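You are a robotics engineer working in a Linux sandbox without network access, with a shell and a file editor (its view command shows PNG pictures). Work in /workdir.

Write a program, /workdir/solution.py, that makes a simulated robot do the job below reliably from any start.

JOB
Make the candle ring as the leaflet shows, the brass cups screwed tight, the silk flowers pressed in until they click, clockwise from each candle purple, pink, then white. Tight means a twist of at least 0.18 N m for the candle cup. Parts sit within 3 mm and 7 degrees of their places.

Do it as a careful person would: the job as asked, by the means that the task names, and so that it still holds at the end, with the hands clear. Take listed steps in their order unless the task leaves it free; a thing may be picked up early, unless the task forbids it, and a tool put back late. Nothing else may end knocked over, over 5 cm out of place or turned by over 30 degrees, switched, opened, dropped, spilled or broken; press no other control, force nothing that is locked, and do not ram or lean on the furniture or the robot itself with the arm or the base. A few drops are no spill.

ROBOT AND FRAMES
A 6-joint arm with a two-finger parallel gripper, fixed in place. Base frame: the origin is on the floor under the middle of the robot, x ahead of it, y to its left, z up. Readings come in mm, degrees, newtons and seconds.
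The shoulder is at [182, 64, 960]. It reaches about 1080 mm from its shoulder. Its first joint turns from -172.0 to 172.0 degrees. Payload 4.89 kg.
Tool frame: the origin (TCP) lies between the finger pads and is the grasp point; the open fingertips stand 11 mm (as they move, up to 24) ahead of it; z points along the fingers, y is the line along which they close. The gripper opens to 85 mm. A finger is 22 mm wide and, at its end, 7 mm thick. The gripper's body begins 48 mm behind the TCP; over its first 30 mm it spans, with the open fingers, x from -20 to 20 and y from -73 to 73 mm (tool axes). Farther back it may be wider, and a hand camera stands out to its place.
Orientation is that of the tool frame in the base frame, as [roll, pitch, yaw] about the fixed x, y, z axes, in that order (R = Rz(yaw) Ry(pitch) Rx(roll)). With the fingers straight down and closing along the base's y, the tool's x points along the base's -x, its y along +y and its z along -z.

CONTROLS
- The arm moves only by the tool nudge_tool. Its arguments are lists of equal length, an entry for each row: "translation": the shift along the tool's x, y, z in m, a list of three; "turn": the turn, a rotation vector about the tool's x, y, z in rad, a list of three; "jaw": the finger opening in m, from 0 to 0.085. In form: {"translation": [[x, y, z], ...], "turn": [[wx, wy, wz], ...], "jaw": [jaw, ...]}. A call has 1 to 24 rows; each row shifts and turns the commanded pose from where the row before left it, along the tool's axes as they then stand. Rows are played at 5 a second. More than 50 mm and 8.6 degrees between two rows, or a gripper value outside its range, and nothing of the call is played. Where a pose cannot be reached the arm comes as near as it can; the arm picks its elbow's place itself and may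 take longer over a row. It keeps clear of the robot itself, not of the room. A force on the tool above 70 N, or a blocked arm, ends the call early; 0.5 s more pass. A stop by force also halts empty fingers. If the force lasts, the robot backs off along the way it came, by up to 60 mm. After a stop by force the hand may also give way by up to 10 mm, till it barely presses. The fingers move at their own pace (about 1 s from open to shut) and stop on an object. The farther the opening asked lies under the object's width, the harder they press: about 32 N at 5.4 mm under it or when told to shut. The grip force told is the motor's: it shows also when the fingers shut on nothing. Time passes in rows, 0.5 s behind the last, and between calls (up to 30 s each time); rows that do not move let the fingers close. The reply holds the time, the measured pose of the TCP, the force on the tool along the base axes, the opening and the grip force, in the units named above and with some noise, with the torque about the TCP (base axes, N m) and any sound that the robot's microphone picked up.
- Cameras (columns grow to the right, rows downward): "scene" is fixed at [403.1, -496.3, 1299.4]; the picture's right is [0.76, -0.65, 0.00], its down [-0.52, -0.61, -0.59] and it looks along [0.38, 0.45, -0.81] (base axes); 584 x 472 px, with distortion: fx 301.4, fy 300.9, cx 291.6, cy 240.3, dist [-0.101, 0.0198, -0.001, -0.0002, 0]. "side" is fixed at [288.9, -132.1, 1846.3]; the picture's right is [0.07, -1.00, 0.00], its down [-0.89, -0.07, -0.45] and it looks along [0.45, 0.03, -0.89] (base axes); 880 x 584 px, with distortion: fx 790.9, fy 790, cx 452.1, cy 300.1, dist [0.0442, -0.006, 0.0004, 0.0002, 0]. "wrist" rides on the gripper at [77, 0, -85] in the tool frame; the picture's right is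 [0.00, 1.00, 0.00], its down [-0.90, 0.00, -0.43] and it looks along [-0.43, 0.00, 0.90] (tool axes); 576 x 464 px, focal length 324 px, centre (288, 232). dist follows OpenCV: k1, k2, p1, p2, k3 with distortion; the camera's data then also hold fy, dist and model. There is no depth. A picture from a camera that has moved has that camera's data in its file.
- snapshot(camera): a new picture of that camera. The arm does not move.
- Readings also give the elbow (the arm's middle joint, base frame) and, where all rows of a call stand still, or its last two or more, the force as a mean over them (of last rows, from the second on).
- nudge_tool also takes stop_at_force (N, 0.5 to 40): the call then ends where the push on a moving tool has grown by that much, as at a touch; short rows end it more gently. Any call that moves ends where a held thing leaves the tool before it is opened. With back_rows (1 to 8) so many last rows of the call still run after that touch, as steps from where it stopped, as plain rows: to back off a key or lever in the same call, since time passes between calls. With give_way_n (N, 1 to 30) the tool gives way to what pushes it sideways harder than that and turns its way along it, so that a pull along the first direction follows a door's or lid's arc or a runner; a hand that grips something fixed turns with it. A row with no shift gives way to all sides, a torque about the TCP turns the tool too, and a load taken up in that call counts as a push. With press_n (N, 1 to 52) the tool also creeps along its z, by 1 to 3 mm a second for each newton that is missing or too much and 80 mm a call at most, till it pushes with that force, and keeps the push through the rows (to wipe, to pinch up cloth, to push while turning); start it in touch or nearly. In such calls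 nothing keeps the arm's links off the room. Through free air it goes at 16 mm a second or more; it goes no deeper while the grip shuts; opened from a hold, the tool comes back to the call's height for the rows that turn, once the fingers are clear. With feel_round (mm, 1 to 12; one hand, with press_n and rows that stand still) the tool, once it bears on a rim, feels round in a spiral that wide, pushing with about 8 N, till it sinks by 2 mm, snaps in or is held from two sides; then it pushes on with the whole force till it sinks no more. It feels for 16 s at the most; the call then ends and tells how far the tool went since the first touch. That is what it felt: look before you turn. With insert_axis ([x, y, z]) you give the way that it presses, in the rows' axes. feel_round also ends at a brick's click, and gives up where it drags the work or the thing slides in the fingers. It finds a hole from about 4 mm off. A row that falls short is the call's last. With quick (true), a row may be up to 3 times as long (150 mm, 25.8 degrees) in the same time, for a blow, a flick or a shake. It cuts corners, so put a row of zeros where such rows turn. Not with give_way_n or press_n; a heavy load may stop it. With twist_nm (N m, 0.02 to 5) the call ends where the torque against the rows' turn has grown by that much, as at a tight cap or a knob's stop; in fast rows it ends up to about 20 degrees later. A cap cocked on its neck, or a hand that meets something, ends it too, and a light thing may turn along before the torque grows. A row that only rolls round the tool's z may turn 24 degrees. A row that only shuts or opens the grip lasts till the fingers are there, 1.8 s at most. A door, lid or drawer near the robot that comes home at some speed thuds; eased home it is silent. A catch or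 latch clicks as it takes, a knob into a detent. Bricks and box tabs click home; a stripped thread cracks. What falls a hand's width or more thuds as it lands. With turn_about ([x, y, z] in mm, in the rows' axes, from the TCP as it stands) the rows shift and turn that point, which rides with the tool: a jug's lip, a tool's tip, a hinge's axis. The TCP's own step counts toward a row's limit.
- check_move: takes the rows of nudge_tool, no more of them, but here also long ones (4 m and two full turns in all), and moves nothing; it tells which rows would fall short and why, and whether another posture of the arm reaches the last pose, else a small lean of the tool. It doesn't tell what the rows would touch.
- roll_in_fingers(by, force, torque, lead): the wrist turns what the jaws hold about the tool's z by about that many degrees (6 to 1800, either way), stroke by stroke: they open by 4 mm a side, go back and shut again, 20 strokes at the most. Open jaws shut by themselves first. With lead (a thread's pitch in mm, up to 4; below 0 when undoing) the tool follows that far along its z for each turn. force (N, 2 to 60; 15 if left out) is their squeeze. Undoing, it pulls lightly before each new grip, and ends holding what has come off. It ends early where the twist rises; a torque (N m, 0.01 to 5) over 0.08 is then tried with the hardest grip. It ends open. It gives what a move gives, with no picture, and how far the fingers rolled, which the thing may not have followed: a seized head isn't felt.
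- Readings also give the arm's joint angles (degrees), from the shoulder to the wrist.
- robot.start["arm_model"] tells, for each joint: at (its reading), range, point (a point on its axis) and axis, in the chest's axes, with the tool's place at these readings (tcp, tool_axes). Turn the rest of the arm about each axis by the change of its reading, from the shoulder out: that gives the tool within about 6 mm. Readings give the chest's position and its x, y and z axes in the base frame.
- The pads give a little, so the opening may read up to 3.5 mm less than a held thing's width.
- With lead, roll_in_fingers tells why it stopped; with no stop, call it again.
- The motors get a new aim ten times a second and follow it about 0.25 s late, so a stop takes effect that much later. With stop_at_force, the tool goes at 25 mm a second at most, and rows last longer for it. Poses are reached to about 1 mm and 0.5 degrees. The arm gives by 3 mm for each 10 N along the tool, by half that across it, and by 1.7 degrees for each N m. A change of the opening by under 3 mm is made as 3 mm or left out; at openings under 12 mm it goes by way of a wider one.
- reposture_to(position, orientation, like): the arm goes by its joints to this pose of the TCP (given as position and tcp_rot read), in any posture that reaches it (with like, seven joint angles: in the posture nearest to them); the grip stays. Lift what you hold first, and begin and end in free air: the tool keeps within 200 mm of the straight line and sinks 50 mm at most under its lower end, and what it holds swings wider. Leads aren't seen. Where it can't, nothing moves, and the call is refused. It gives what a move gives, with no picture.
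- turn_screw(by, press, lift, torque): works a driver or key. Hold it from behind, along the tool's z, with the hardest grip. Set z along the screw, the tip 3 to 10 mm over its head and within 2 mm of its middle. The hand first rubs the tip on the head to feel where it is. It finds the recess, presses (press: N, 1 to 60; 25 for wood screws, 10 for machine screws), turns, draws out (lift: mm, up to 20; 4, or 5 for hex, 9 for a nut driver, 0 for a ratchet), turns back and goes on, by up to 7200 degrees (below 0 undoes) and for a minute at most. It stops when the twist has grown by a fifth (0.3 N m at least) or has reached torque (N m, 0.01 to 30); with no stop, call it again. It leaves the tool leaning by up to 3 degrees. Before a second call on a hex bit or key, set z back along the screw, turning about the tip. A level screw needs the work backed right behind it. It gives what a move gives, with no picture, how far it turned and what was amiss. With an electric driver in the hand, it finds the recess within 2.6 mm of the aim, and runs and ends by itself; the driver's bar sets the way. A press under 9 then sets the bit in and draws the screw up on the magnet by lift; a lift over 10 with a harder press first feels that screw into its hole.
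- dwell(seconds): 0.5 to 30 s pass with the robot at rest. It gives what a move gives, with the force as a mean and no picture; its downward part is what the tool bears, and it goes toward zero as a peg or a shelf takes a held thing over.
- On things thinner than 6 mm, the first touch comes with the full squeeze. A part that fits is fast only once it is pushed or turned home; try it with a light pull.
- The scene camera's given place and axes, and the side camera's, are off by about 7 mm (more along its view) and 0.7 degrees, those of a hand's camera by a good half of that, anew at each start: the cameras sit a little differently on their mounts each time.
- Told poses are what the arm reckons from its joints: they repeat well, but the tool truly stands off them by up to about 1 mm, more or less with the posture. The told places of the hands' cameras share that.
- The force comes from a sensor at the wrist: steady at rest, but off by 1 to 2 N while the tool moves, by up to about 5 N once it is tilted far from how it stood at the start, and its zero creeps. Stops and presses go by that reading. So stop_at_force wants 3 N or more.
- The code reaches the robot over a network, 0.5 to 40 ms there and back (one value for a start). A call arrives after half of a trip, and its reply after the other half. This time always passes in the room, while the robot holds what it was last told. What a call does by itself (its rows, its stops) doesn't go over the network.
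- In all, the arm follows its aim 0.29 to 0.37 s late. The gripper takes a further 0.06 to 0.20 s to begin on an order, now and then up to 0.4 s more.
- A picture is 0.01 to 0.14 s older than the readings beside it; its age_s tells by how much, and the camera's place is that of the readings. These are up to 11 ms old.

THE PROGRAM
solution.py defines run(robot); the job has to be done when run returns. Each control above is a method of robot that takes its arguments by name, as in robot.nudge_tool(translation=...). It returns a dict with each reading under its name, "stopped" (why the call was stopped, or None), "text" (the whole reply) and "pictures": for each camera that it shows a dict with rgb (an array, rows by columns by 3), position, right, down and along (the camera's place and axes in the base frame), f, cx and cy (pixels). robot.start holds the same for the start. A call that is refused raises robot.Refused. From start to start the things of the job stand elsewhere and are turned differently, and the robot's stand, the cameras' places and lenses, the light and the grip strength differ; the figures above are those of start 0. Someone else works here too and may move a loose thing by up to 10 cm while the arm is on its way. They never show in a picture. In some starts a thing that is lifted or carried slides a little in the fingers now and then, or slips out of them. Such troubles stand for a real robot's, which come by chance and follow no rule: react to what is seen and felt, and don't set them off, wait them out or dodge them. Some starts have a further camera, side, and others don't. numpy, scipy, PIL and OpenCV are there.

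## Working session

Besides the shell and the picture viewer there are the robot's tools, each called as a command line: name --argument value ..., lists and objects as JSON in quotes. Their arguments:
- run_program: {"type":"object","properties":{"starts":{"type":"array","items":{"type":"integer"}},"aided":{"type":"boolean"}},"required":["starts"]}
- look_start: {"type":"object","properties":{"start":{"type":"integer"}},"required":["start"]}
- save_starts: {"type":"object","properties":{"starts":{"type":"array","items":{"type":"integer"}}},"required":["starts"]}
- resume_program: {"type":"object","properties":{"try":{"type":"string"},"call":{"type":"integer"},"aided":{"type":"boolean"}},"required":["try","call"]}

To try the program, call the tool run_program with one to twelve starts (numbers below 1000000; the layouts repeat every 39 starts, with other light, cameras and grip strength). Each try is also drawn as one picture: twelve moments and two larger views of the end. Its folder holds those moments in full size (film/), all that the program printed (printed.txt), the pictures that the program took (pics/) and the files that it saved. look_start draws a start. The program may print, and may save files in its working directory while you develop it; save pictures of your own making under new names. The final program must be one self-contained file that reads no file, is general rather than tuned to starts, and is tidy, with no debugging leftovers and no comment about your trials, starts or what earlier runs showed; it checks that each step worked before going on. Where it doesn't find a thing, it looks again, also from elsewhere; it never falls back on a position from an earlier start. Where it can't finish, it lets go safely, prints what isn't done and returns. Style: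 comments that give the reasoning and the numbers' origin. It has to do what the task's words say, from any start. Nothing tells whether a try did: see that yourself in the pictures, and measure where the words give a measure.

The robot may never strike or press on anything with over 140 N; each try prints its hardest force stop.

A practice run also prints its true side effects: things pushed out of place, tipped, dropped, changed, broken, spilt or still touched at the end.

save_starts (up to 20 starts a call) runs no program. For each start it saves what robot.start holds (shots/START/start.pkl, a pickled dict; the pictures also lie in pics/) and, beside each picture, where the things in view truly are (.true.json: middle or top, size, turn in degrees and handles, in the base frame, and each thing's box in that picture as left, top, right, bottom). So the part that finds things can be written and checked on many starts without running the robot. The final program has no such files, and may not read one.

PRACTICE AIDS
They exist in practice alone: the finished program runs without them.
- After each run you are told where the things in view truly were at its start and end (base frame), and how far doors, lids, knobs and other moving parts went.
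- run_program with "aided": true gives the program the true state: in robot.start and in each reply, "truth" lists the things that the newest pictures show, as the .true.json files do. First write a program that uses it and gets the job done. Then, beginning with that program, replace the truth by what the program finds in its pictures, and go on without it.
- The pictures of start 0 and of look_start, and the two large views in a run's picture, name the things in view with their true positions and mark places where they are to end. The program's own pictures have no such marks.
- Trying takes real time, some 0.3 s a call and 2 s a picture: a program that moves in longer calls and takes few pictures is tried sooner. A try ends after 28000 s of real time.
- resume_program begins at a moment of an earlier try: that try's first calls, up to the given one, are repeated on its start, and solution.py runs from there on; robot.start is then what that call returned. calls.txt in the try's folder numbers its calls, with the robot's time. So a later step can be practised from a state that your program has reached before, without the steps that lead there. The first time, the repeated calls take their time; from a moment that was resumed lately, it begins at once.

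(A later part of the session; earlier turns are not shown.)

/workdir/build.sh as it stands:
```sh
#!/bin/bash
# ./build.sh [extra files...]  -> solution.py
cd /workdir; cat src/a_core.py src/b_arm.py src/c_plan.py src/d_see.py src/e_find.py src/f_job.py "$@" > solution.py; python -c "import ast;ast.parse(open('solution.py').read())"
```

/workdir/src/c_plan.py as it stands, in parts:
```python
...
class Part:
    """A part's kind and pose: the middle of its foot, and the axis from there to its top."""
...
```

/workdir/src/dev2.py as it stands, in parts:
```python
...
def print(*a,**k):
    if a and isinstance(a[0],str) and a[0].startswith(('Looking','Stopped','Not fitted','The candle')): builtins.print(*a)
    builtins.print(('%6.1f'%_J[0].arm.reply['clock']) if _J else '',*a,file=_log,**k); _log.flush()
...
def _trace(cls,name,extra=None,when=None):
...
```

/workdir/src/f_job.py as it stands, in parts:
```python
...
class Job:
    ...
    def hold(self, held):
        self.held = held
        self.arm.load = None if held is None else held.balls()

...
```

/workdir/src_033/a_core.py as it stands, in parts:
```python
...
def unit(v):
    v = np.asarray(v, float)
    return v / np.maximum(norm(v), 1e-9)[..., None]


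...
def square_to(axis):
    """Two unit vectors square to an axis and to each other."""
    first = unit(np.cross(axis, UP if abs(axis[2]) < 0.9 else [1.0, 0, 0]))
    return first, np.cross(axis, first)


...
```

```bash
cd /workdir && cat src/b_arm.py && cat src/dev2.py && cat src/dev3.py && cat /tmp/cfg.py; cat tools/sum.sh tools/lg.sh tools/f.sh
```

```text
# ------------------------------------------------------------------ motion

class Arm:
    """Moves the tool, turning poses in the base frame into the robot's rows."""

    ROW_SHIFT, ROW_TURN, ROWS = 42.0, 7.5, 24    # just inside the limits of a call

    def __init__(self, robot):
        self.robot = robot
        self.kinematics = Kinematics(robot.start)
        self.jaw = OPEN
        self.load = None    # balls in the tool frame that cover the held part
        self.clicked = False
        self.tare = 0.0
        self.take(robot.start)

    def take(self, reply):
        self.reply = reply
        self.p = np.array(reply["position"], float)
        self.axes = Rotation.from_euler("xyz", reply["tcp_rot"], degrees=True).as_matrix()
        self.q = np.array(reply["joint angles"], float)[[0, 1, 3, 4, 5, 6]]
        self.width = reply["width"]
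        self.force = np.array(reply.get("mean force", reply["ft_force"]), float)
        self.listen(reply)
        return reply

    def listen(self, reply):
        heard = "".join(line for line in reply["text"].splitlines() if line.startswith("heard"))
        self.clicked |= "snap" in heard or "click" in heard

    def zero(self):
        """Note the force reading in free air; it creeps, and depends on the tool's tilt."""
        self.tare = self.force[2]

    @property
    def push(self):
        """How hard the tool presses down."""
        return self.force[2] - self.tare

    def play(self, points, frames, **options):
        """One call through the given poses, reckoned from the measured pose."""
        p, axes, shifts, turns = self.p, self.axes, [], []
        for point, frame in zip(points, frames):
            shifts.append((axes.T @ (point - p) / 1000).tolist())
            turns.append(Rotation.from_matrix(axes.T @ frame).as_rotvec().tolist())
            p, axes = point, frame
        return self.take(self.robot.nudge_tool(translation=shifts, turn=turns,
                                               jaw=[self.jaw / 1000] * len(shifts), **options))

    def stay(self, rows=1, **options):
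        return self.play([self.p] * rows, [self.axes] * rows, **options)

    def grip(self, opening):
        self.jaw = float(np.clip(opening, 0, OPEN))
        self.stay(2)
        return self.width

    def shift(self, by, step=ROW_SHIFT, rest=0, **options):
        """A straight move by a vector. Being relative, it is safe to use under load."""
        rows = min(self.ROWS - rest, max(1, int(np.ceil(norm(by) / step))))
        points = [self.p + np.asarray(by) * min(k, rows) / rows for k in range(1, rows + rest + 1)]
        return self.play(points, [self.axes] * len(points), **options)

    def line(self, p, axes=None, step=ROW_SHIFT, **options):
        """A short straight move to a pose, with a last row at rest to let the arm settle."""
        swing = Rotation.from_matrix(self.axes.T @ (self.axes if axes is None else axes)).as_rotvec()
        rows = max(norm(p - self.p) / step, np.degrees(norm(swing)) / self.ROW_TURN)
        rows = int(np.clip(np.ceil(rows), 1, self.ROWS - 1))
        part = np.minimum(np.arange(1, rows + 2) / rows, 1)[:, None]
        frames = self.axes @ Rotation.from_rotvec(part * swing).as_matrix()
        return self.play(self.p + part * (p - self.p), frames, **options)

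    def settle(self, p, axes, within=0.45):
        """Trim the pose in free air; the joints stick by about half a millimetre."""
        for _ in range(4):
            askew = np.degrees(Rotation.from_matrix(self.axes.T @ axes).magnitude())
            if norm(self.p - p) < within and askew < 0.35:
                return
            if self.line(p, axes)["stopped"]:
                raise Trouble("the arm met something")
        if norm(self.p - p) > 3:
            raise Trouble("the arm did not get to its pose")

    def touch(self, by, force=3.0, step=2.0):
        """Move slowly by a vector; true if the tool met something on the way."""
        return bool(self.shift(by, step, stop_at_force=force)["stopped"])

    def feel_for_hole(self, radius, force):
        """Let the robot feel round for a hole straight below, and press the part into it."""
        self.stay(2, press_n=force, feel_round=radius, insert_axis=(-UP @ self.axes).tolist())

    def unload(self):
        """Rise till the tool barely presses; the arm gives by some 0.25 mm a newton."""
        for _ in range(3):
            if self.push > 3:
                self.shift(0.2 * self.push * UP, rest=1)

    def _raised(self, q, height):
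        """Joint angles for the same tool axes at a height, drawn in if that is out of reach."""
        p, axes, _ = self.kinematics.chain(q)
        inward = unit((self.kinematics.base - p) * [1, 1, 0])
        options = p + max(height - p[2], 0) * UP + np.arange(0, 200, 15)[:, None] * inward
        angles, ok = self.kinematics.joints(options, np.tile(axes, (len(options), 1, 1)))
        return angles[np.argmax(ok)] if ok.any() else q

    def _straightened(self, corners):
        """More corners, which keep the TCP near straight lines while the wrist swings round."""
        share, path = np.linspace(0, 1, 9)[1:, None], [corners[0]]
        for a, b in zip(corners, corners[1:]):
            between = a + share * (b - a)
            start, (points, frames, _) = self.kinematics.chain(a)[0], self.kinematics.chain(between)
            angles, ok = self.kinematics.joints(start + share * (points[-1] - start), frames)
            ok &= np.abs(angles - between).max(1) < 45
            path += list(np.where(ok[:, None], angles, between))
        return path

    @staticmethod
    def _trace(corners):
        """Joint angles at most 1.5 degrees apart along a path with the given corners."""
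        legs = [np.linspace(a, b, 2 + int(np.abs(b - a).max() / 1.5))[1:]
                for a, b in zip(corners, corners[1:])]
        return np.vstack([corners[0]] + legs)

    def route(self, goal, obstacles):
        """The lowest path by the joints that keeps 30 mm of room, or as much as its ends have."""
        ends = obstacles.room(self.kinematics, np.array([self.q, goal]), self.width, self.load)
        midway = self.kinematics.base + 480 * heading((self.q[0] + goal[0]) / 2 + 16) + 80 * UP
        if self.load is not None:    # what slips out must not fall to the floor
            midway[0] = max(midway[0], obstacles.front + 70)
        ready = self.kinematics.joints(midway, FINGERS_DOWN)[0]
        ready[5] = (self.q[5] + goal[5]) / 2
        paths = [[self.q, goal]]
        for via in ([], [ready]):
            paths += [[self.q, self._raised(self.q, obstacles.bench + h), *via,
                       self._raised(goal, obstacles.bench + h), goal]
                      for h in (100, 130, 170, 220, 280, 350)]
        if self.load is not None:    # the lower a part is carried, the less it bounces if it slips
            paths = [self._straightened(corners) for corners in paths[:5]] + paths
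        best, best_spare = None, -np.inf
        for corners in paths:
            trace = self._trace(corners)
            gone = np.r_[0, np.cumsum(norm(np.diff(self.kinematics.chain(trace)[0], axis=0))
                                      + 2 * norm(np.diff(trace[:, 3:], axis=0)))]
            wanted = np.minimum(30, np.minimum(ends[0] - 4 + gone / 6,
                                               ends[1] - 4 + (gone[-1] - gone) / 6))
            room = obstacles.room(self.kinematics, trace, self.width, self.load)
            spare = (room - wanted).min()
            if spare >= 0:
                return trace
            if spare > best_spare and room.min() > min(3, ends.min() - 4):
                best, best_spare = trace, spare
        if best is None:
            raise Trouble("no free way for the arm")
        return best

    def travel(self, p, axes, obstacles, opening=OPEN):
        """Go to a pose round the obstacles, starting and ending gently.

        Empty fingers end at the given opening. They close before the move or open
        after it, so that the hand has one shape all the way.
        """
        goal, ok = self.kinematics.joints(np.asarray(p, float), axes)
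        if not ok:
            raise Trouble("a pose is out of reach")
        if self.load is None and opening < self.jaw and self.grip(opening) > opening + 4:
            self.grip(OPEN)
            raise Trouble("something is between the fingers")
        trace = self.route(goal, obstacles)
        points, frames, _ = self.kinematics.chain(trace)
        swings = Rotation.from_matrix(np.swapaxes(frames[:-1], 1, 2) @ frames[1:]).magnitude()
        effort = np.maximum(norm(np.diff(points, axis=0)) / self.ROW_SHIFT,
                            np.degrees(swings) / self.ROW_TURN)
        if self.load is not None:    # at half speed, what slips out is not flung along the bench
            effort *= 2
        effort = np.r_[0, np.cumsum(effort + 1e-6)]
        rows = int(np.ceil(effort[-1])) + 1
        marks = np.minimum((np.arange(1, rows + 2) - 0.5) / (rows - 0.5 + 1e-6), 1) * effort[-1]
        path = np.stack([np.interp(marks, effort, joint) for joint in trace.T], -1)
        points, frames, _ = self.kinematics.chain(path)
        points[-1], frames[-1] = p, axes
        for part in np.array_split(np.arange(len(path)), int(np.ceil(len(path) / self.ROWS))):
            reply = self.play(points[part], frames[part])
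            if reply["stopped"] or norm(self.p - points[part[-1]]) > 15:
                raise Trouble("a move was cut short: %s" % reply["stopped"])
        if self.load is None and opening > self.jaw:
            self.grip(opening)


# ======================================================== development only
import pickle, builtins, time as _t, traceback
_log=open('log.txt','w'); _J=[]
def print(*a,**k):
    if a and isinstance(a[0],str) and a[0].startswith(('Looking','Stopped','Not fitted','The candle')): builtins.print(*a)
    builtins.print(('%6.1f'%_J[0].arm.reply['clock']) if _J else '',*a,file=_log,**k); _log.flush()
np.set_printoptions(precision=1,suppress=True,linewidth=200)
def _f(x):
    if isinstance(x,Part): return '<%s %s t%.1f y%.0f>'%(x.kind,x.foot,x.tilt,bearing(x.axis))
    if isinstance(x,Grasp): return '<G sl%.0f w%.0f sk%.0f r%.0f>'%(np.degrees(np.arctan2(-x.part.axis[0],-x.part.axis[2])),x.width,x.skew,x.risk)
    if isinstance(x,Stance): return '<S %.1f %s z%s>'%(x.room,x.p,x.axes[:,2])
    if isinstance(x,View): return 'V%s'%getattr(x,'n','')
    if isinstance(x,(tuple,list,set)): return '('+' '.join(_f(y) for y in list(x)[:6])+')'
    if isinstance(x,np.ndarray): return np.array2string(x,precision=2) if x.size<7 else '[..]'
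    if isinstance(x,(float,np.floating)): return '%.2f'%x
    return str(x) if isinstance(x,(str,int,bool,np.bool_,type(None))) else ''
def _trace(cls,name,extra=None,when=None):
    old=getattr(cls,name)
    def new(self,*a,**k):
        t=_t.process_time()
        try: r=old(self,*a,**k)
        except Trouble as e:
            print(' !',name,_f(a),e); raise
        if when is None or when(self,*a,**k): print(name,_f(a),'->',_f(r),extra(self) if extra else '','[%.1fs]'%(_t.process_time()-t) if _t.process_time()-t>1.5 else '')
        return r
    setattr(cls,name,new)
_STD={'clock','position','tcp_rot','ft_force','moment','width','grip_force','joint angles','elbow',"joints allow a turn about the tool's z of",'chest position','chest axes','truth','pictures','mean force'}
def _arm(a): return '%s F%s M%s w%.1f %s'%(a.p,a.reply['ft_force'],a.reply['moment'],a.width,[l[:260].split('; the commanded')[0] for l in a.reply['text'].split('\n') if l.split(':')[0] not in _STD])
_look=Job.look; _n=[0]
def _look2(self):
    v=_look(self); _n[0]+=1; v.n=_n[0]; c=self.camera
    pickle.dump(dict(png=cv2.imencode('.png',v.rgb)[1],p=v.p,axes=v.axes,width=v.opening,place=c.place,frame=c.frame,grey=c.grey,
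        held=None if self.held is None else (self.held.kind,self.held.foot,self.held.axis),plumb=self.plumb,by=[f.name for f in traceback.extract_stack()[-6:-1]],todo=self.todo[:1],
        ring=None if self.ring is None else (self.ring.centre.copy(),self.ring.yaw,{k:list(x) for k,x in self.ring.fitted.items()}),
        bench=None if self.bench is None else ([(p.kind,p.foot,p.axis) for p in self.bench.parts],self.bench.holders,self.bench.leaflet,self.bench.extent)),open('v%03d.pkl'%v.n,'wb'))
    return v
Job.look=_look2
_init=Job.__init__
def _init2(self,robot): _init(self,robot); _J.append(self)
Job.__init__=_init2
for n in ('lift','fit_part','put_down','feel_length','insert','screw_tight','recover','hover'): _trace(Job,n)
_trace(Job,'pick',lambda j:'w%.1f held %s'%(j.arm.width,_f(j.held)))
_trace(Job,'gauge',lambda j:'V%d held %s ax %s'%(_n[0],j.held.foot,j.held.axis*57.3))
_trace(Job,'set_up',lambda j:'ring %s %.2f mount %s'%(j.ring.centre,j.ring.yaw,j.camera.place))
_fit=Bench.fit
def _fit2(self,*a,**k):
    m,p=_fit(self,*a,**k); p.m=m.mean(); return m,p
Bench.fit=_fit2
_trace(Bench,'survey',lambda b:'V%d '%_n[0]+' '.join('%.2f%s'%(p.m,_f(p)) for p in sorted(b.parts,key=lambda p:p.kind))+' holders %s leaflet %s'%([(h[0][:2].round().tolist(),(2*h[2]).round().tolist()) for h in b.holders],b.leaflet is not None),when=lambda b,*a:b is _J[0].bench)
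_trace(Job,'gauge_collar',lambda j:'V%d held %s'%(_n[0],j.held.foot)); _trace(Rosette,'rise'); _trace(Job,'inspect',lambda j:'V%d'%_n[0])
_trace(Job,'in_place',lambda j:'V%d'%_n[0])
_trace(Bench,'fit',when=lambda b,*a,**k:'halvings' not in k); _trace(Bench,'recentre')
_trace(Ring,'track',lambda r:'%s %.2f'%(r.centre[:2],r.yaw)); _trace(Ring,'follow'); _trace(Planner,'regrasp')
_trace(Arm,'touch',_arm,when=lambda a,*x:a.reply['stopped'] or a.load is not None); _trace(Arm,'feel_for_hole',_arm); _trace(Arm,'unload',_arm)
_take=Arm.take
def _take2(self,reply):
    r=_take(self,reply)
    if _J and ('rolled' in reply['text'] or 'heard' in reply['text'] or (reply['stopped'] and 'as much as was asked' not in reply['stopped'])): print('   reply',_arm(self))
    return r
Arm.take=_take2
_play2=Arm.play
def _play2b(self,points,frames,**o):
    q0=self.q.copy(); r=_play2(self,points,frames,**o)
    if not r['stopped'] and not o and norm(self.p-points[-1])>10:
        print('SHORT from q',q0,'to q',self.q,'wanted',self.kinematics.joints(np.array(points[-1]),np.array(frames[-1])),points[-1],'rows',len(points),_arm(self),r['text'][-600:].replace('\n',' | '))
        if globals().get('SHORTSTOP'): raise SystemExit
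    return r
Arm.play=_play2b

# ---- practice harness: lets go of the carried part at random, to exercise the recovery
_D=dict(left=None,count={},rng=None,travel=False)
def _truth(job,kind):
    name=dict(collar='collar',cup='cup',candle='dinner',pink='rose',purple='chrys',white='carn')[kind]
    return [t.get('centre') for t in (job.arm.reply.get('truth') or []) if name in t['name']]
_pick=Job.pick
def _pick3(self,part,grasp):
    _D['left']=None
    _pick(self,part,grasp)
    if _D['rng'] is None: _D['rng']=np.random.default_rng(int(abs(self.ring.centre[0]*1000))+SEED)
    key=self.todo[0]
    if part.kind in DROP and _D['count'].get(key,0)<MOST and _D['rng'].random()<CHANCE:
        _D['left']=int(_D['rng'].integers(2,ROWS)); _D['count'][key]=_D['count'].get(key,0)+1
Job.pick=_pick3
_travel=Arm.travel
def _travel3(self,*a,**k):
    _D['travel']=True
    try: return _travel(self,*a,**k)
    finally: _D['travel']=False
Arm.travel=_travel3
_play=Arm.play
def _play3(self,points,frames,**o):
    if self.load is None or not _D['travel'] or _D['left'] is None: return _play(self,points,frames,**o)
    k=_D['left']
    if k>len(points) and len(points)>=20:
        _D['left']-=len(points); return _play(self,points,frames,**o)
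    if k>len(points) and _D['rng'].random()<0.5:
        _D['left']-=len(points); return _play(self,points,frames,**o)
    k=min(k,len(points)); _D['left']=None
    p,axes,shifts,turns=self.p,self.axes,[],[]
    for point,frame in list(zip(points,frames))[:k+2][:24]:
        shifts.append((axes.T@(point-p)/1000).tolist()); turns.append(Rotation.from_matrix(axes.T@frame).as_rotvec().tolist()); p,axes=point,frame
    wide=min(85,self.width+16)/1000
    self.take(self.robot.nudge_tool(translation=shifts,turn=turns,jaw=[0 if i<k-1 else wide for i in range(len(shifts))]))
    self.jaw=wide*1000; _play(self,[self.p]*4,[self.axes]*4)
    print('DROPPED',_J[0].held.kind,'at',self.p); self.jaw=0.0
    r=_play(self,[self.p]*2,[self.axes]*2); r['stopped']='forced drop'; return r
Arm.play=_play3
_fp=Job.fit_part
def _fp3(self,kind,number):
    if kind==STOP: raise SystemExit
    if kind in globals().get('SKIP',()): _D.setdefault('skipped',[]).append(kind); return
    if FLIP and kind=='collar' and not _D.get(('flipped',number)):
        _D['flipped',number]=True
        bench,pl=self.bench,self.planner
        part=self.inspect(min([p for p in bench.parts if p.kind=='collar'],key=lambda p:norm(p.foot)))
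        others=bench.obstacles(part); best=(-99,)
        for g in [hub_grasp(s) for s in both_ways((45,54))]:
            take=pl.stance(g.part,part,g.opening,others).room
            for spot in bench.stations(others,part.middle):
                for yaw in range(0,360,30):
                    rest=part.resting(spot,tilted(108,yaw)); st=pl.stance(g.part,rest,g.opening,others)
                    m=min(take,st.room,20)-20*abs(st.axes[2,1])
                    if m>best[0]: best=(m,g,rest)
        print('FLIP',_f(best))
        if best[0]>1:
            self.pick(part,best[1]); _D['left']=None; new=self.inspect(self.put_down(best[2])); rest=[p for p in bench.parts if p.kind=='collar' and p is not new]
            _fetch=Job.fetch
            def only(self,kind,number):
                Job.fetch=_fetch; old=planner_direct=self.planner.direct
                def d(part,t,o):
                    if part in rest: return (-np.inf,None)
                    if part is new: return (20,None)
                    return old(part,t,o)
                self.planner.direct=d
                try: return _fetch(self,kind,number)
                finally: del self.planner.direct
            Job.fetch=only
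    return _fp(self,kind,number)
Job.fit_part=_fp3
_missing=Job.missing
Job.missing=lambda self:{k:n+_D.get('skipped',[]).count(k) for k,n in _missing(self).items()}
_run=run
def run(robot):
    try: _run(robot)
    except SystemExit: _J[0].arm.shift(60*UP); print('The candle test is over')
DROP={'candle'}; CHANCE=0.7; MOST=1; ROWS=28; SEED=0; STOP=None; FLIP=False; SKIP=set()
#!/bin/bash
# sum.sh RUNPREFIX : anomalies per start
for d in /workdir/runs/$1_start*; do echo "== $(basename $d)"; grep -E "Looking|Stopped|Not fitted|press_home|insert.*False|feel_length|rolled.*stopped|thud|crack|screw_tight.*False" $d/log.txt | grep -v -E "unload|  ! " | sed -E 's/ -> None//; s/reply.*w[0-9.]+ //; s/, .strokes.*/]/; s/fingers rolled/r/; s/Looking again: //; s/; the commanded pose is now the measured one//; s/a move was cut short: stopped in row [0-9]+: //' | cut -c1-110 | tr -s ' ' | tr '\n' ';'; echo; done
#!/bin/bash
# lg.sh RUN T0 T1 : log lines between two times, compacted
awk -v a=$2 -v b=$3 '$1+0>=a && $1+0<=b' /workdir/runs/$1/log.txt | grep -v -E "^ *[0-9.]+ (unload|Looking)" | sed -E 's/ M\[[^]]*\]//; s/stopped in row ([0-9]+): the force on the tool changed by as much as was asked/S\1/; s/-> None//; s/the tool went since the first touch/went/; s/holders.*//; s/; the commanded pose is now the measured one//' | tr -s ' ' | cut -c1-${4:-230}
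#!/bin/bash
# f.sh RUN T0 T1 : the main events
grep -E "DROPPED|inspect|regrasp|Looking|pick|put_down|insert|recentre| fit \(|gauge|feel_length" runs/$1/log.txt | awk -v a=$2 -v b=$3 '$1+0>=a && $1+0<=b' | sed -E 's/inspect \(<[^>]*>\)/inspect/; s/regrasp \(.*\]\) \)/regrasp/; s/pick \(<[^>]*>/pick/; s/put_down \(<[^>]*>\)/put/; s/recentre \(<[^>]*>/rec/; s/-> None//; s/ held.*//; s/fit \(([a-z]+) \[[^]]*\]/fit/' | grep -v -E "inspect ->|! (fit_part|pick|put|inspect)" | tr -s ' '| cut -c1-${4:-150} 
```

```bash
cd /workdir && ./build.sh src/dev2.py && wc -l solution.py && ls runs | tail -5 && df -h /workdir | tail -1
```

```text
2212 solution.py
036_start99
037_start99
038_start99
039_start99
040_start101
/dev/vda        252G  8.0G   74G  10% /
```

run_program --starts '[99,101]' --aided true

```text
start 99: the program ran to its end; ended at 1786 s after 807 calls; force stops 0; side effects: none; picture: runs/041_start99/film.png
truly, at the start (base frame, mm): moss ring middle [754.0, 0.0, 761.0], turned -90.0 degrees; leaf collar middle [626.0, 232.0, 746.0], turned -88.0 degrees; dinner candle middle [868.0, 375.0, 811.0], turned -76.0 degrees; leaf collar middle [603.0, 354.0, 746.0], turned 26.0 degrees; dinner candle middle [887.0, 298.0, 811.0], turned -76.0 degrees; leaf collar middle [667.0, 506.0, 746.0], turned 87.0 degrees; dinner candle middle [906.0, 220.0, 811.0], turned -76.0 degrees; candle cup middle [693.0, 339.0, 754.0], turned -139.0 degrees; candle cup middle [765.0, 513.0, 754.0], turned -116.0 degrees; candle cup middle [756.0, 300.0, 754.0], turned 44.0 degrees; silk chrysanthemum middle [611.0, -220.0, 767.0], turned -90.0 degrees; silk chrysanthemum middle [692.0, -302.0, 767.0], turned -90.0 degrees; silk chrysanthemum middle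 [774.0, -385.0, 767.0], turned -90.0 degrees; silk rose middle [568.0, -318.0, 771.0], turned -142.0 degrees; silk rose middle [872.0, -411.0, 771.0], turned 19.0 degrees; silk rose middle [775.0, -222.0, 777.0], turned -90.0 degrees
truly, at the end (base frame, mm): moss ring middle [751.0, 2.0, 761.0], turned -89.0 degrees; leaf collar middle [866.0, 3.0, 768.0], turned -109.0 degrees; dinner candle middle [691.0, 101.0, 851.0], turned -128.0 degrees; leaf collar middle [693.0, -98.0, 768.0], turned -18.0 degrees; dinner candle middle [694.0, -98.0, 851.0], turned -151.0 degrees; leaf collar middle [691.0, 100.0, 768.0], turned 55.0 degrees; dinner candle middle [865.0, 3.0, 851.0], turned -121.0 degrees; candle cup middle [865.0, 3.0, 792.0], turned 102.0 degrees; candle cup middle [691.0, 100.0, 792.0], turned 108.0 degrees; candle cup middle [694.0, -99.0, 792.0], turned 169.0 degrees; silk chrysanthemum middle [851.0, -55.0, 785.0], turned -150.0 degrees; silk chrysanthemum middle [651.0, -58.0, 785.0], turned 160.0 degrees; silk chrysanthemum middle [749.0, 117.0, 785.0], turned -129.0 degrees; silk rose middle [810.0, -97.0, 795.0], turned -21.0 degrees; silk rose middle [806.0, 103.0, 795.0], turned 34.0 degrees; silk rose middle [635.0, -1.0, 795.0], turned -119.0 degrees
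Looking again: the cup is not where it was.
The candle ring is complete.

start 101: the program ran to its end; ended at 1905 s after 845 calls; force stops 0; side effects: none; picture: runs/041_start101/film.png
truly, at the start (base frame, mm): moss ring middle [792.0, -91.0, 761.0], turned 0.0 degrees; leaf collar middle [663.0, 296.0, 746.0], turned 175.0 degrees; dinner candle middle [846.0, 313.0, 811.0], turned -90.0 degrees; leaf collar middle [645.0, 161.0, 746.0], turned 62.0 degrees; dinner candle middle [846.0, 233.0, 811.0], turned -90.0 degrees; leaf collar middle [1016.0, 161.0, 746.0], turned 29.0 degrees; dinner candle middle [845.0, 153.0, 811.0], turned -90.0 degrees; candle cup middle [805.0, 429.0, 754.0], turned 167.0 degrees; candle cup middle [736.0, 258.0, 754.0], turned -82.0 degrees; candle cup middle [725.0, 380.0, 754.0], turned 14.0 degrees; silk chrysanthemum middle [664.0, -338.0, 767.0], turned -88.0 degrees; silk chrysanthemum middle [623.0, -539.0, 761.0], turned 164.0 degrees; silk chrysanthemum middle [956.0, -438.0, 761.0], turned -25.0 degrees; silk rose middle [668.0, -421.0, 777.0], turned -88.0 degrees; silk rose middle [883.0, -590.0, 771.0], turned 2.0 degrees; silk rose middle [829.0, -333.0, 777.0], turned -88.0 degrees
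truly, at the end (base frame, mm): moss ring middle [787.0, -91.0, 761.0], turned -1.0 degrees; leaf collar middle [686.0, -148.0, 768.0], turned 137.0 degrees; dinner candle middle [789.0, 24.0, 851.0], turned -135.0 degrees; leaf collar middle [885.0, -151.0, 768.0], turned 45.0 degrees; dinner candle middle [687.0, -148.0, 851.0], turned -142.0 degrees; leaf collar middle [788.0, 23.0, 768.0], turned 10.0 degrees; dinner candle middle [886.0, -151.0, 851.0], turned -105.0 degrees; candle cup middle [789.0, 23.0, 792.0], turned 59.0 degrees; candle cup middle [886.0, -151.0, 792.0], turned -156.0 degrees; candle cup middle [686.0, -148.0, 792.0], turned 104.0 degrees; silk chrysanthemum middle [846.0, 8.0, 785.0], turned -60.0 degrees; silk chrysanthemum middle [844.0, -193.0, 785.0], turned -174.0 degrees; silk chrysanthemum middle [672.0, -91.0, 785.0], turned 122.0 degrees; silk rose middle [785.0, -208.0, 795.0], turned -127.0 degrees; silk rose middle [889.0, -36.0, 795.0], turned -43.0 degrees; silk rose middle [689.0, -34.0, 795.0], turned -76.0 degrees
Looking again: the cup is not in the fingers as meant.
The candle ring is complete.
```

```bash
cd /workdir && tools/sum.sh 041; for r in 041_start99 041_start101; do grep -E " lift " runs/$r/log.txt | grep -v "lift ([0-9.]*) -> True" | head; grep -c " lift " runs/$r/log.txt; done; grep -n -B8 -A25 "insert.*False" runs/041_start99/log.txt | cut -c1-220 | sed -E 's/ M\[[^]]*\]//' | head -80
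```

```text
== 041_start101
 327.5 insert (0 0 18) -> False ; 340.1 feel_length () ; 471.1 ['r: 496.0']; 685.0 ['r: 631.0']; 780.8 the cup is not in the fingers as meant.;1066.2 ['r: 506.0'];1177.0 insert (6 0 18) -> False ;1190.8 feel_length () ;1219.8 insert (6 0 28) -> False ;1262.3 insert (6 -4.50 28) -> False ;1279.4 feel_length () ;1730.8 feel_length () ;
== 041_start99
 435.9 ['r: 584.0']; 450.9 the cup is not where it was.; 673.9 ['r: 533.0']; 918.5 ['r: 533.0'];
26
29
```

```bash
cd /workdir && tools/lg.sh 041_start101 1140 1330 260; echo; tools/lg.sh 041_start101 730 800 200; echo; tools/lg.sh 041_start101 300 360 230
```

```text
1145.9 lift (35.00) -> True 
1145.9 pick (<pink [ 828.2 -332.6 746.1] t0.0 y0> <G sl30 w52 sk0 r0>) w48.7 held <pink [21.1 0.1 45.6] t149.5 y-180> 
1150.7 track (V79 <pink [788.1 -83.9 929.4] t50.4 y-106>) -> True [786.6 -91.5] -31.33 
1150.7 gauge () -> 1.39 V79 held [19.9 -0.3 46.1] ax [-27.8 0.7 -50.1] 
1154.9 hover (<pink [688.4 -31.7 764.1] t0.0 y0> 46.00 ) -> <S 50.5 [687.6 -26.8 814.1] z[ 0.1 -0.5 -0.9]> 
1154.9 track (V80 <pink [688. -31.5 810.8] t0.3 y-90>) -> True [786.6 -91.6] -31.38 
1163.2 touch ([ -0. -0. -27.] 3.50 1.50) -> True [687.3 -27.8 826.8] F[-0.4, -1.2, 0.9] w47.9 ['S10'] 
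1173.0 reply [682.9 -26.2 812.1] F[-0.6, -1.0, 1.8] w47.9 ['went: [-4.3, 1.5, -14.7]', 'stopped in row 2: it sank and bears again, or is held from two sides']
1173.0 feel_for_hole (3 18) [682.9 -26.2 812.1] F[-0.6, -1.0, 1.8] w47.9 ['went: [-4.3, 1.5, -14.7]', 'stopped in row 2: it sank and bears again, or is held from two sides'] 
1177.0 lift (46.00) -> True 
1177.0 insert (6 0 18) -> False 
1181.0 track (V81 <pink [784.6 -83.3 929.7] t49.2 y-89>) -> True [786.7 -91.3] -31.31 
1181.0 gauge () -> 5.00 V81 held [18.9 -5.2 46.6] ax [-30.5 5.6 -48.2] 
1185.8 hover (<pink [726.7 158.7 740.1] t0.0 y0> 30 ) -> <S 66.0 [721.7 166.1 789.8] z[ 0.4 -0.4 -0.8]> 
1189.9 touch ([ -0. -0. -48.] 3 2.00) -> True [721.5 165.7 787.4] F[-1.3, -0.4, 1.0] w47.9 ['S18'] 
1190.8 feel_length () 
1198.6 track (V82 <pink [786.5 -98.5 930.9] t57.7 y-128>) -> True [786.6 -91.5] -31.36 
1198.6 gauge () -> 3.76 V82 held [17.4 -8.7 44.2] ax [-29.9 10. -47.9] 
1203.3 hover (<pink [688.4 -31.6 764.1] t0.0 y0> 46.00 ) -> <S 52.9 [691.1 -23.5 811.7] z[-0. -0.5 -0.8]> 
1203.3 track (V83 <pink [688. -30.3 810.7] t0.6 y-43>) -> True [786.8 -91.7] -31.41 
1209.5 touch ([ -0. -0. -27.] 3.50 1.50) -> True [690.8 -24.1 824.1] F[-0.6, -0.9, 1.0] w47.3 ['S10'] 
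1215.9 reply [691.9 -19.3 810.2] F[0.1, -2.1, 1.7] w46.8 ['went: [1.2, 4.8, -13.8]', 'stopped in row 2: it sank and bears again, or is held from two sides']
1215.9 feel_for_hole (3 28) [691.9 -19.3 810.2] F[0.1, -2.1, 1.7] w46.8 ['went: [1.2, 4.8, -13.8]', 'stopped in row 2: it sank and bears again, or is held from two sides'] 
1219.8 lift (46.00) -> True 
1219.8 insert (6 0 28) -> False 
1225.2 track (V84 <pink [ 785.6 -101.8 930.7] t57.8 y-153>) -> True [786.7 -91.3] -31.32 
1225.2 gauge () -> 0.38 V84 held [17.4 -9.1 44.2] ax [-30.7 10.3 -47.2] 
1230.2 hover (<pink [688.5 -31.6 764.1] t0.0 y0> 46.00 ) -> <S 43.4 [693.8 -23.7 811.5] z[-0.1 -0.5 -0.8]> 
1230.2 track (V85 <pink [688. -30.8 810.8] t0.4 y-29>) -> True [786.7 -92.2] -31.59 
1240.2 touch ([ -0. -0. -27.] 3.50 1.50) -> False [695.9 -19.8 810.1] F[-0.4, -1.2, 2.3] w46.8 [] 
1257.3 feel_for_hole (3 28) [697.6 -17. 806.3] F[5.1, -3.8, 7.0] w45.6 ['went: [1.7, 2.7, -3.8]'] 
1262.3 lift (46.00) -> True 
1262.3 insert (6 -4.50 28) -> False 
1267.6 track (V86 <pink [ 782.8 -103.1 929.7] t58.4 y-168>) -> True [786.5 -91.5] -31.15 
1267.6 gauge () -> 6.14 V86 held [ 13.8 -13.9 45.3] ax [-29.5 16.2 -46.3] 
1274.2 hover (<pink [726.5 158.5 740.1] t0.0 y0> 30 ) -> <S 46.6 [730.5 170.5 787.8] z[ 0.1 -0.6 -0.8]> 
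1278.5 touch ([ -0. -0. -48.] 3 2.00) -> True [729.3 170.3 784.5] F[-0.7, -1.8, 0.6] w45.1 ['S19'] 
1279.4 feel_length () 
1285.8 track (V87 <pink [ 789.8 -106.6 929.9] t59.0 y-161>) -> True [786.6 -91.4] -31.20 
1285.8 gauge () -> 3.84 V87 held [ 15.5 -13.7 41. ] ax [-28.3 17.2 -46.8] 
1291.0 hover (<pink [688.2 -31.9 764.1] t0.0 y0> 46.00 ) -> <S 41.9 [692.7 -25.3 809.3] z[-0.1 -0.6 -0.8]> 
1291.0 track (V88 <pink [688.6 -32.2 809.5] t0.3 y77>) -> True [786.8 -92.2] -31.21 
1296.5 touch ([ -0. -0. -27.] 3.50 1.50) -> True [690.5 -30.6 819.8] F[0.3, -2.1, -0.4] w45.1 ['S12'] 
1300.9 reply [692. -28.5 808.9] F[0.3, -1.8, 1.2] w45.1 ['went: [1.0, 1.1, -1.7]', 'heard: snap', 'stopped in row 2: it sank and bears again, or is held from two sides']
1300.9 feel_for_hole (3 28) [692. -28.5 808.9] F[0.3, -1.8, 1.2] w45.1 ['went: [1.0, 1.1, -1.7]', 'heard: snap', 'stopped in row 2: it sank and bears again, or is held from two sides'] 
1300.9 insert (6 4.50 28) -> True 
1304.9 fit_part (pink 6) [3.0s]
1316.5 fit (pink [ 881.74 -591.55 782.1 ] (V89 V90)) -> ([0.77 0.69] <pink [ 882.2 -591.1 740.1] t0.0 y0>) 
1316.5 inspect (<pink [ 881.7 -591.6 740.1] t0.0 y0>) -> <pink [ 882.2 -591.1 740.1] t0.0 y0> V90 
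1320.6 recentre (<pink [ 882.2 -591.1 740.1] t0.0 y0> (V91)) -> ([0.77] <pink [ 882.5 -590.6 740.1] t0.0 y0>) 

 736.1 hover (<cup [743.4 268.2 754.1] t90.0 y150> 30 ) -> <S 22.8 [726.3 278. 772.8] z[-0.2 0.1 -1. ]> 
 739.8 touch ([ -0. -0. -48.] 3 2.00) -> True [725.9 278.9 774.2] F[1.0, 0.3, 0.0] w28.0 ['S16'] 
 743.4 put_down (<cup [743.4 268.2 754.1] t90.0 y150>) -> <cup [742.9 269.1 755.5] t89.9 y150> 
 753.9 fit (cup [727.28 278.04 755.49] (V50 V51)) -> ([0.87 0.86] <cup [742.7 272.3 754.1] t90.0 y149>) 
 753.9 inspect (<cup [742.9 269.1 755.5] t89.9 y150>) -> <cup [742.7 272.3 754.1] t90.0 y149> V51 
 753.9 regrasp (<cup [742.7 272.3 754.1] t90.0 y149> <cup [790.2 22.2 774.1] t0.0 y0> ([727.79 277.23 740.1 ] [727.79 202.23 740.1 ] [697.79 127.23 740.1 ] [757.79 352.23 740.1 ]) ) -> (<G sl48 w28 sk
 766.9 recentre (<cup [742.7 272.3 754.1] t90.0 y149> (V52)) -> ([0.91] <cup [743. 271.8 754.1] t90.0 y149>) 
 780.8 reply [711.7 290.6 803.2] F[-1.6, -0.3, 0.4] w0.0 ['stopped in row 4: the held thing left the tool']
 780.8 lift (35.00) -> True 
 780.8 ! pick (<cup [742.7 272.3 754.1] t90.0 y149> <G sl48 w28 sk0 r0>) the cup is not in the fingers as meant
 780.8 ! fit_part (cup 8) the cup is not in the fingers as meant
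 783.5 recover () 

 301.4 lift (35.00) -> True 
 301.4 pick (<cup [726. 262.2 740.1] t0.0 y0> <G sl-0 w28 sk0 r0>) w27.2 held <cup [ 0. 0. 40.1] t179.9 y-90> 
 306.4 track (V34 <cup [788.7 -90.5 929.2] t30.4 y-180>) -> True [787.4 -92.2] -31.22 
 306.4 gauge () -> 0.84 V34 held [ 0.9 0. 40.2] ax [ 0.7 -0.8 -57.3] 
 309.4 hover (<cup [ 885.7 -151.8 774.1] t0.0 y0> 40.00 ) -> <S 52.2 [ 884.3 -152.4 814.2] z[ 0. 0. -1.]> 
 309.4 track (V35 <cup [ 884.5 -151.6 813.2] t0.3 y-79>) -> True [787.9 -92.1] -31.45 
 317.2 touch ([ -0. -0. -21.] 3.50 1.50) -> True [ 884.6 -152.4 825.8] F[0.0, -0.1, 0.3] w27.2 ['S7'] 
 323.7 reply [ 885.8 -152.7 821.6] F[0.7, -0.5, 1.1] w27.2 ['went: [1.3, -0.4, -4.2]', 'stopped in row 2: it sank and bears again, or is held from two sides']
 323.7 feel_for_hole (4 9) [ 885.8 -152.7 821.6] F[0.7, -0.5, 1.1] w27.2 ['went: [1.3, -0.4, -4.2]', 'stopped in row 2: it sank and bears again, or is held from two sides'] 
 327.5 lift (40.00) -> True 
 327.5 insert (0 0 18) -> False 
 331.1 track (V36 <cup [788. -89.6 929.5] t29.1 y-152>) -> True [786.2 -92.3] -31.46 
 331.1 gauge () -> 0.43 V36 held [ 1.1 0.4 40.2] ax [ 1.1 -0.5 -57.3] 
 335.4 hover (<cup [726.2 157.7 740.1] t0.0 y0> 30 ) -> <S 43.9 [725.2 156.1 780.2] z[ 0. 0. -1.]> 
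 339.2 touch ([ -0. -0. -48.] 3 2.00) -> True [725.7 157.4 783.3] F[-0.4, -0.1, 0.0] w27.2 ['S16'] 
 340.1 feel_length () 
 344.2 track (V37 <cup [784.8 -89.8 930.4] t28.6 y-166>) -> True [786.6 -92.3] -31.42 
 344.2 gauge () -> 2.50 V37 held [-1.5 0.3 43. ] ax [ 1.1 -0.5 -57.3] 
 347.2 hover (<cup [ 884.7 -152.3 774.1] t0.0 y0> 40.00 ) -> <S 57.0 [ 885.4 -152.2 817.1] z[ 0. 0. -1.]> 
 347.2 track (V38 <cup [ 884.8 -152.5 814. ] t0.3 y-160>) -> True [787.2 -92.2] -31.61 
 355.6 touch ([ -0. -0. -21.] 3.50 1.50) -> True [ 887. -151.8 821.6] F[-0.1, 0.0, 0.7] w27.2 ['S11'] 
 355.6 insert (0 0 28) -> True 
```

```bash
cd /workdir && cat > /tmp/cfg.py <<'EOF'
DROP=set(); CHANCE=0.0; MOST=1; ROWS=28; SEED=0; STOP='candle'; FLIP=False; SKIP={'collar','cup'}
_ins=Job.insert; _r=np.random.default_rng(5); _seen=set()
def _ins4(self,number,offset,press):
    if number not in _seen:
        _seen.add(number)
        true=self.held
        a=_r.uniform(0,360); deg=_r.uniform(6,10)
        u,v=square_to(true.axis)
        axis=unit(true.axis+np.tan(np.radians(deg))*(np.cos(np.radians(a))*u+np.sin(np.radians(a))*v))
        self.hold(Part(true.kind,true.foot,axis)); print('ASKEW',round(deg,1))
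        r=_ins(self,number,offset,press)
        if self.held is not None: self.hold(true)
        return r
    return _ins(self,number,offset,press)
Job.insert=_ins4
_trace(Arm,'shift',_arm,when=lambda a,by,*x,**k:k.get('rest')==2)
EOF
./build.sh src/dev2.py src/dev3.py /tmp/cfg.py; sed -n 1,80p src/c_plan.py | head -120
```

```text
# ------------------------------------------------------------------- parts

# Every part is round about its axis, and made of convex pieces: each a material
# and a list of (height over the foot, radius).
STEM = [("stem", [(0, 1.5), (1.5, 3), (14, 3)]), ("stem", [(14, 6.2), (17, 6.2)])]
PIECES = {
    "collar": [("hub", [(0, 11), (12, 11)]), ("leaf", [(4, 34), (7, 34)])],
    "cup": [("brass", [(0, 10), (12, 10)]), ("brass", [(12, 12.5), (14, 14), (36, 14)])],
    "candle": [("wax", [(0, 9.5), (4, 10.5), (108, 10.5), (120, 3)])],
    "pink": STEM + [("stem", [(17, 3), (26, 3.5)]),
                    ("pink", [(28, 11), (36, 20), (44, 26), (52, 21), (61, 10)])],
    "purple": STEM + [("stem", [(17, 6), (25, 8.5)]),
                      ("purple", [(25, 7), (29, 21), (33, 24), (38, 18), (40, 10)])],
    "white": STEM + [("stem", [(17, 6), (27, 6.8), (37, 6.8)]),
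                     ("white", [(35, 8), (37, 23), (47, 24), (59, 18), (69, 4)])],
}
OUTLINES = {kind: np.array(sorted(point for _, piece in pieces for point in piece), float)
            for kind, pieces in PIECES.items()}
FLOWERS = ("pink", "purple", "white")
# Height of a flower head's widest ring, where the fingers take it.
HEAD = {"pink": 42.0, "purple": 29.0, "white": 43.0}
HEAD_WIDTH = 52.5
# Height at which fingers 22 mm wide can take a flower's stem and stay under its head.
STALK = {"pink": 14.0, "purple": 12.0, "white": 17.0}
# A peg's tip blurs into the background, so a low view puts it this much too far off.
TIP_BLUR = {"pink": 0.6, "purple": 2.0, "white": 0.7}
WICK = 7.0
# Where a part's foot first meets its place, and where it ends, over the bench.
MOUTH = {"collar": STUD_TOP, "cup": STUD_TOP, "candle": 70.0, **dict.fromkeys(FLOWERS, SOCKET_TOP)}
SEAT = {"collar": MOSS_TOP, "cup": 34.0, "candle": 48.0,
        **dict.fromkeys(FLOWERS, SOCKET_TOP - PEG_LENGTH)}
# How far a part reaches down into its wooden holder.
SUNK = {"candle": STAND_TOP - 8.0, **dict.fromkeys(FLOWERS, PEG_LENGTH)}
# The tilts, other than upright, at which a part can come to rest; a flower lies on its peg
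# and the rim of its head, on the side of its head, or on its top.
REST_TILTS = {"cup": (90, 180), "candle": (90,), "pink": (62, 130, 165), "purple": (54, 172),
              "white": (58, 105, 142)}
# Let go on its edge at this tilt, a collar falls upright and a flat-headed flower onto its peg.
ON_EDGE = 72.0
# The heights and the radius of the patches of colour that give a loose part away.
PATCHES = {"collar": [((6,), 30), ((28,), 30)], "cup": [((15,), 15)],
           "candle": [((55, 80, 105), 12), ((10,), 12)], "pink": [((45,), 24)],
           "purple": [((32,), 22)], "white": [((55,), 22), ((25,), 22)]}
# The least share of a part that a picture has to match: about half of the usual.
SURE = {"collar": 0.38, "cup": 0.25, "candle": 0.25, "pink": 0.25, "purple": 0.25, "white": 0.25}


class Part:
    """A part's kind and pose: the middle of its foot, and the axis from there to its top."""

    def __init__(self, kind, foot, axis=UP):
        self.kind, self.foot, self.axis = kind, np.array(foot, float), unit(axis)
        self.outline = OUTLINES[kind]
        self.length = self.outline[:, 0].max()
        self.gap = None    # between two leaves of a collar that lies upside down

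    def at(self, height):
        return self.foot + np.multiply.outer(height, self.axis)

    def spots(self, points):
        """Where points are that are given in the part's own frame, z along its axis."""
        return self.foot + points @ np.array([*square_to(self.axis), self.axis])

    @property
    def middle(self):
        return self.at(HEAD.get(self.kind, self.length / 2))

    @property
    def colour(self):
        return PIECES[self.kind][-1][0]

    @property
    def tilt(self):
        return angle_between(self.axis, UP)

    def lowest(self):
        height, radius = self.outline.T
        return np.min(self.at(height)[:, 2] - radius * np.sin(np.radians(self.tilt)))
```

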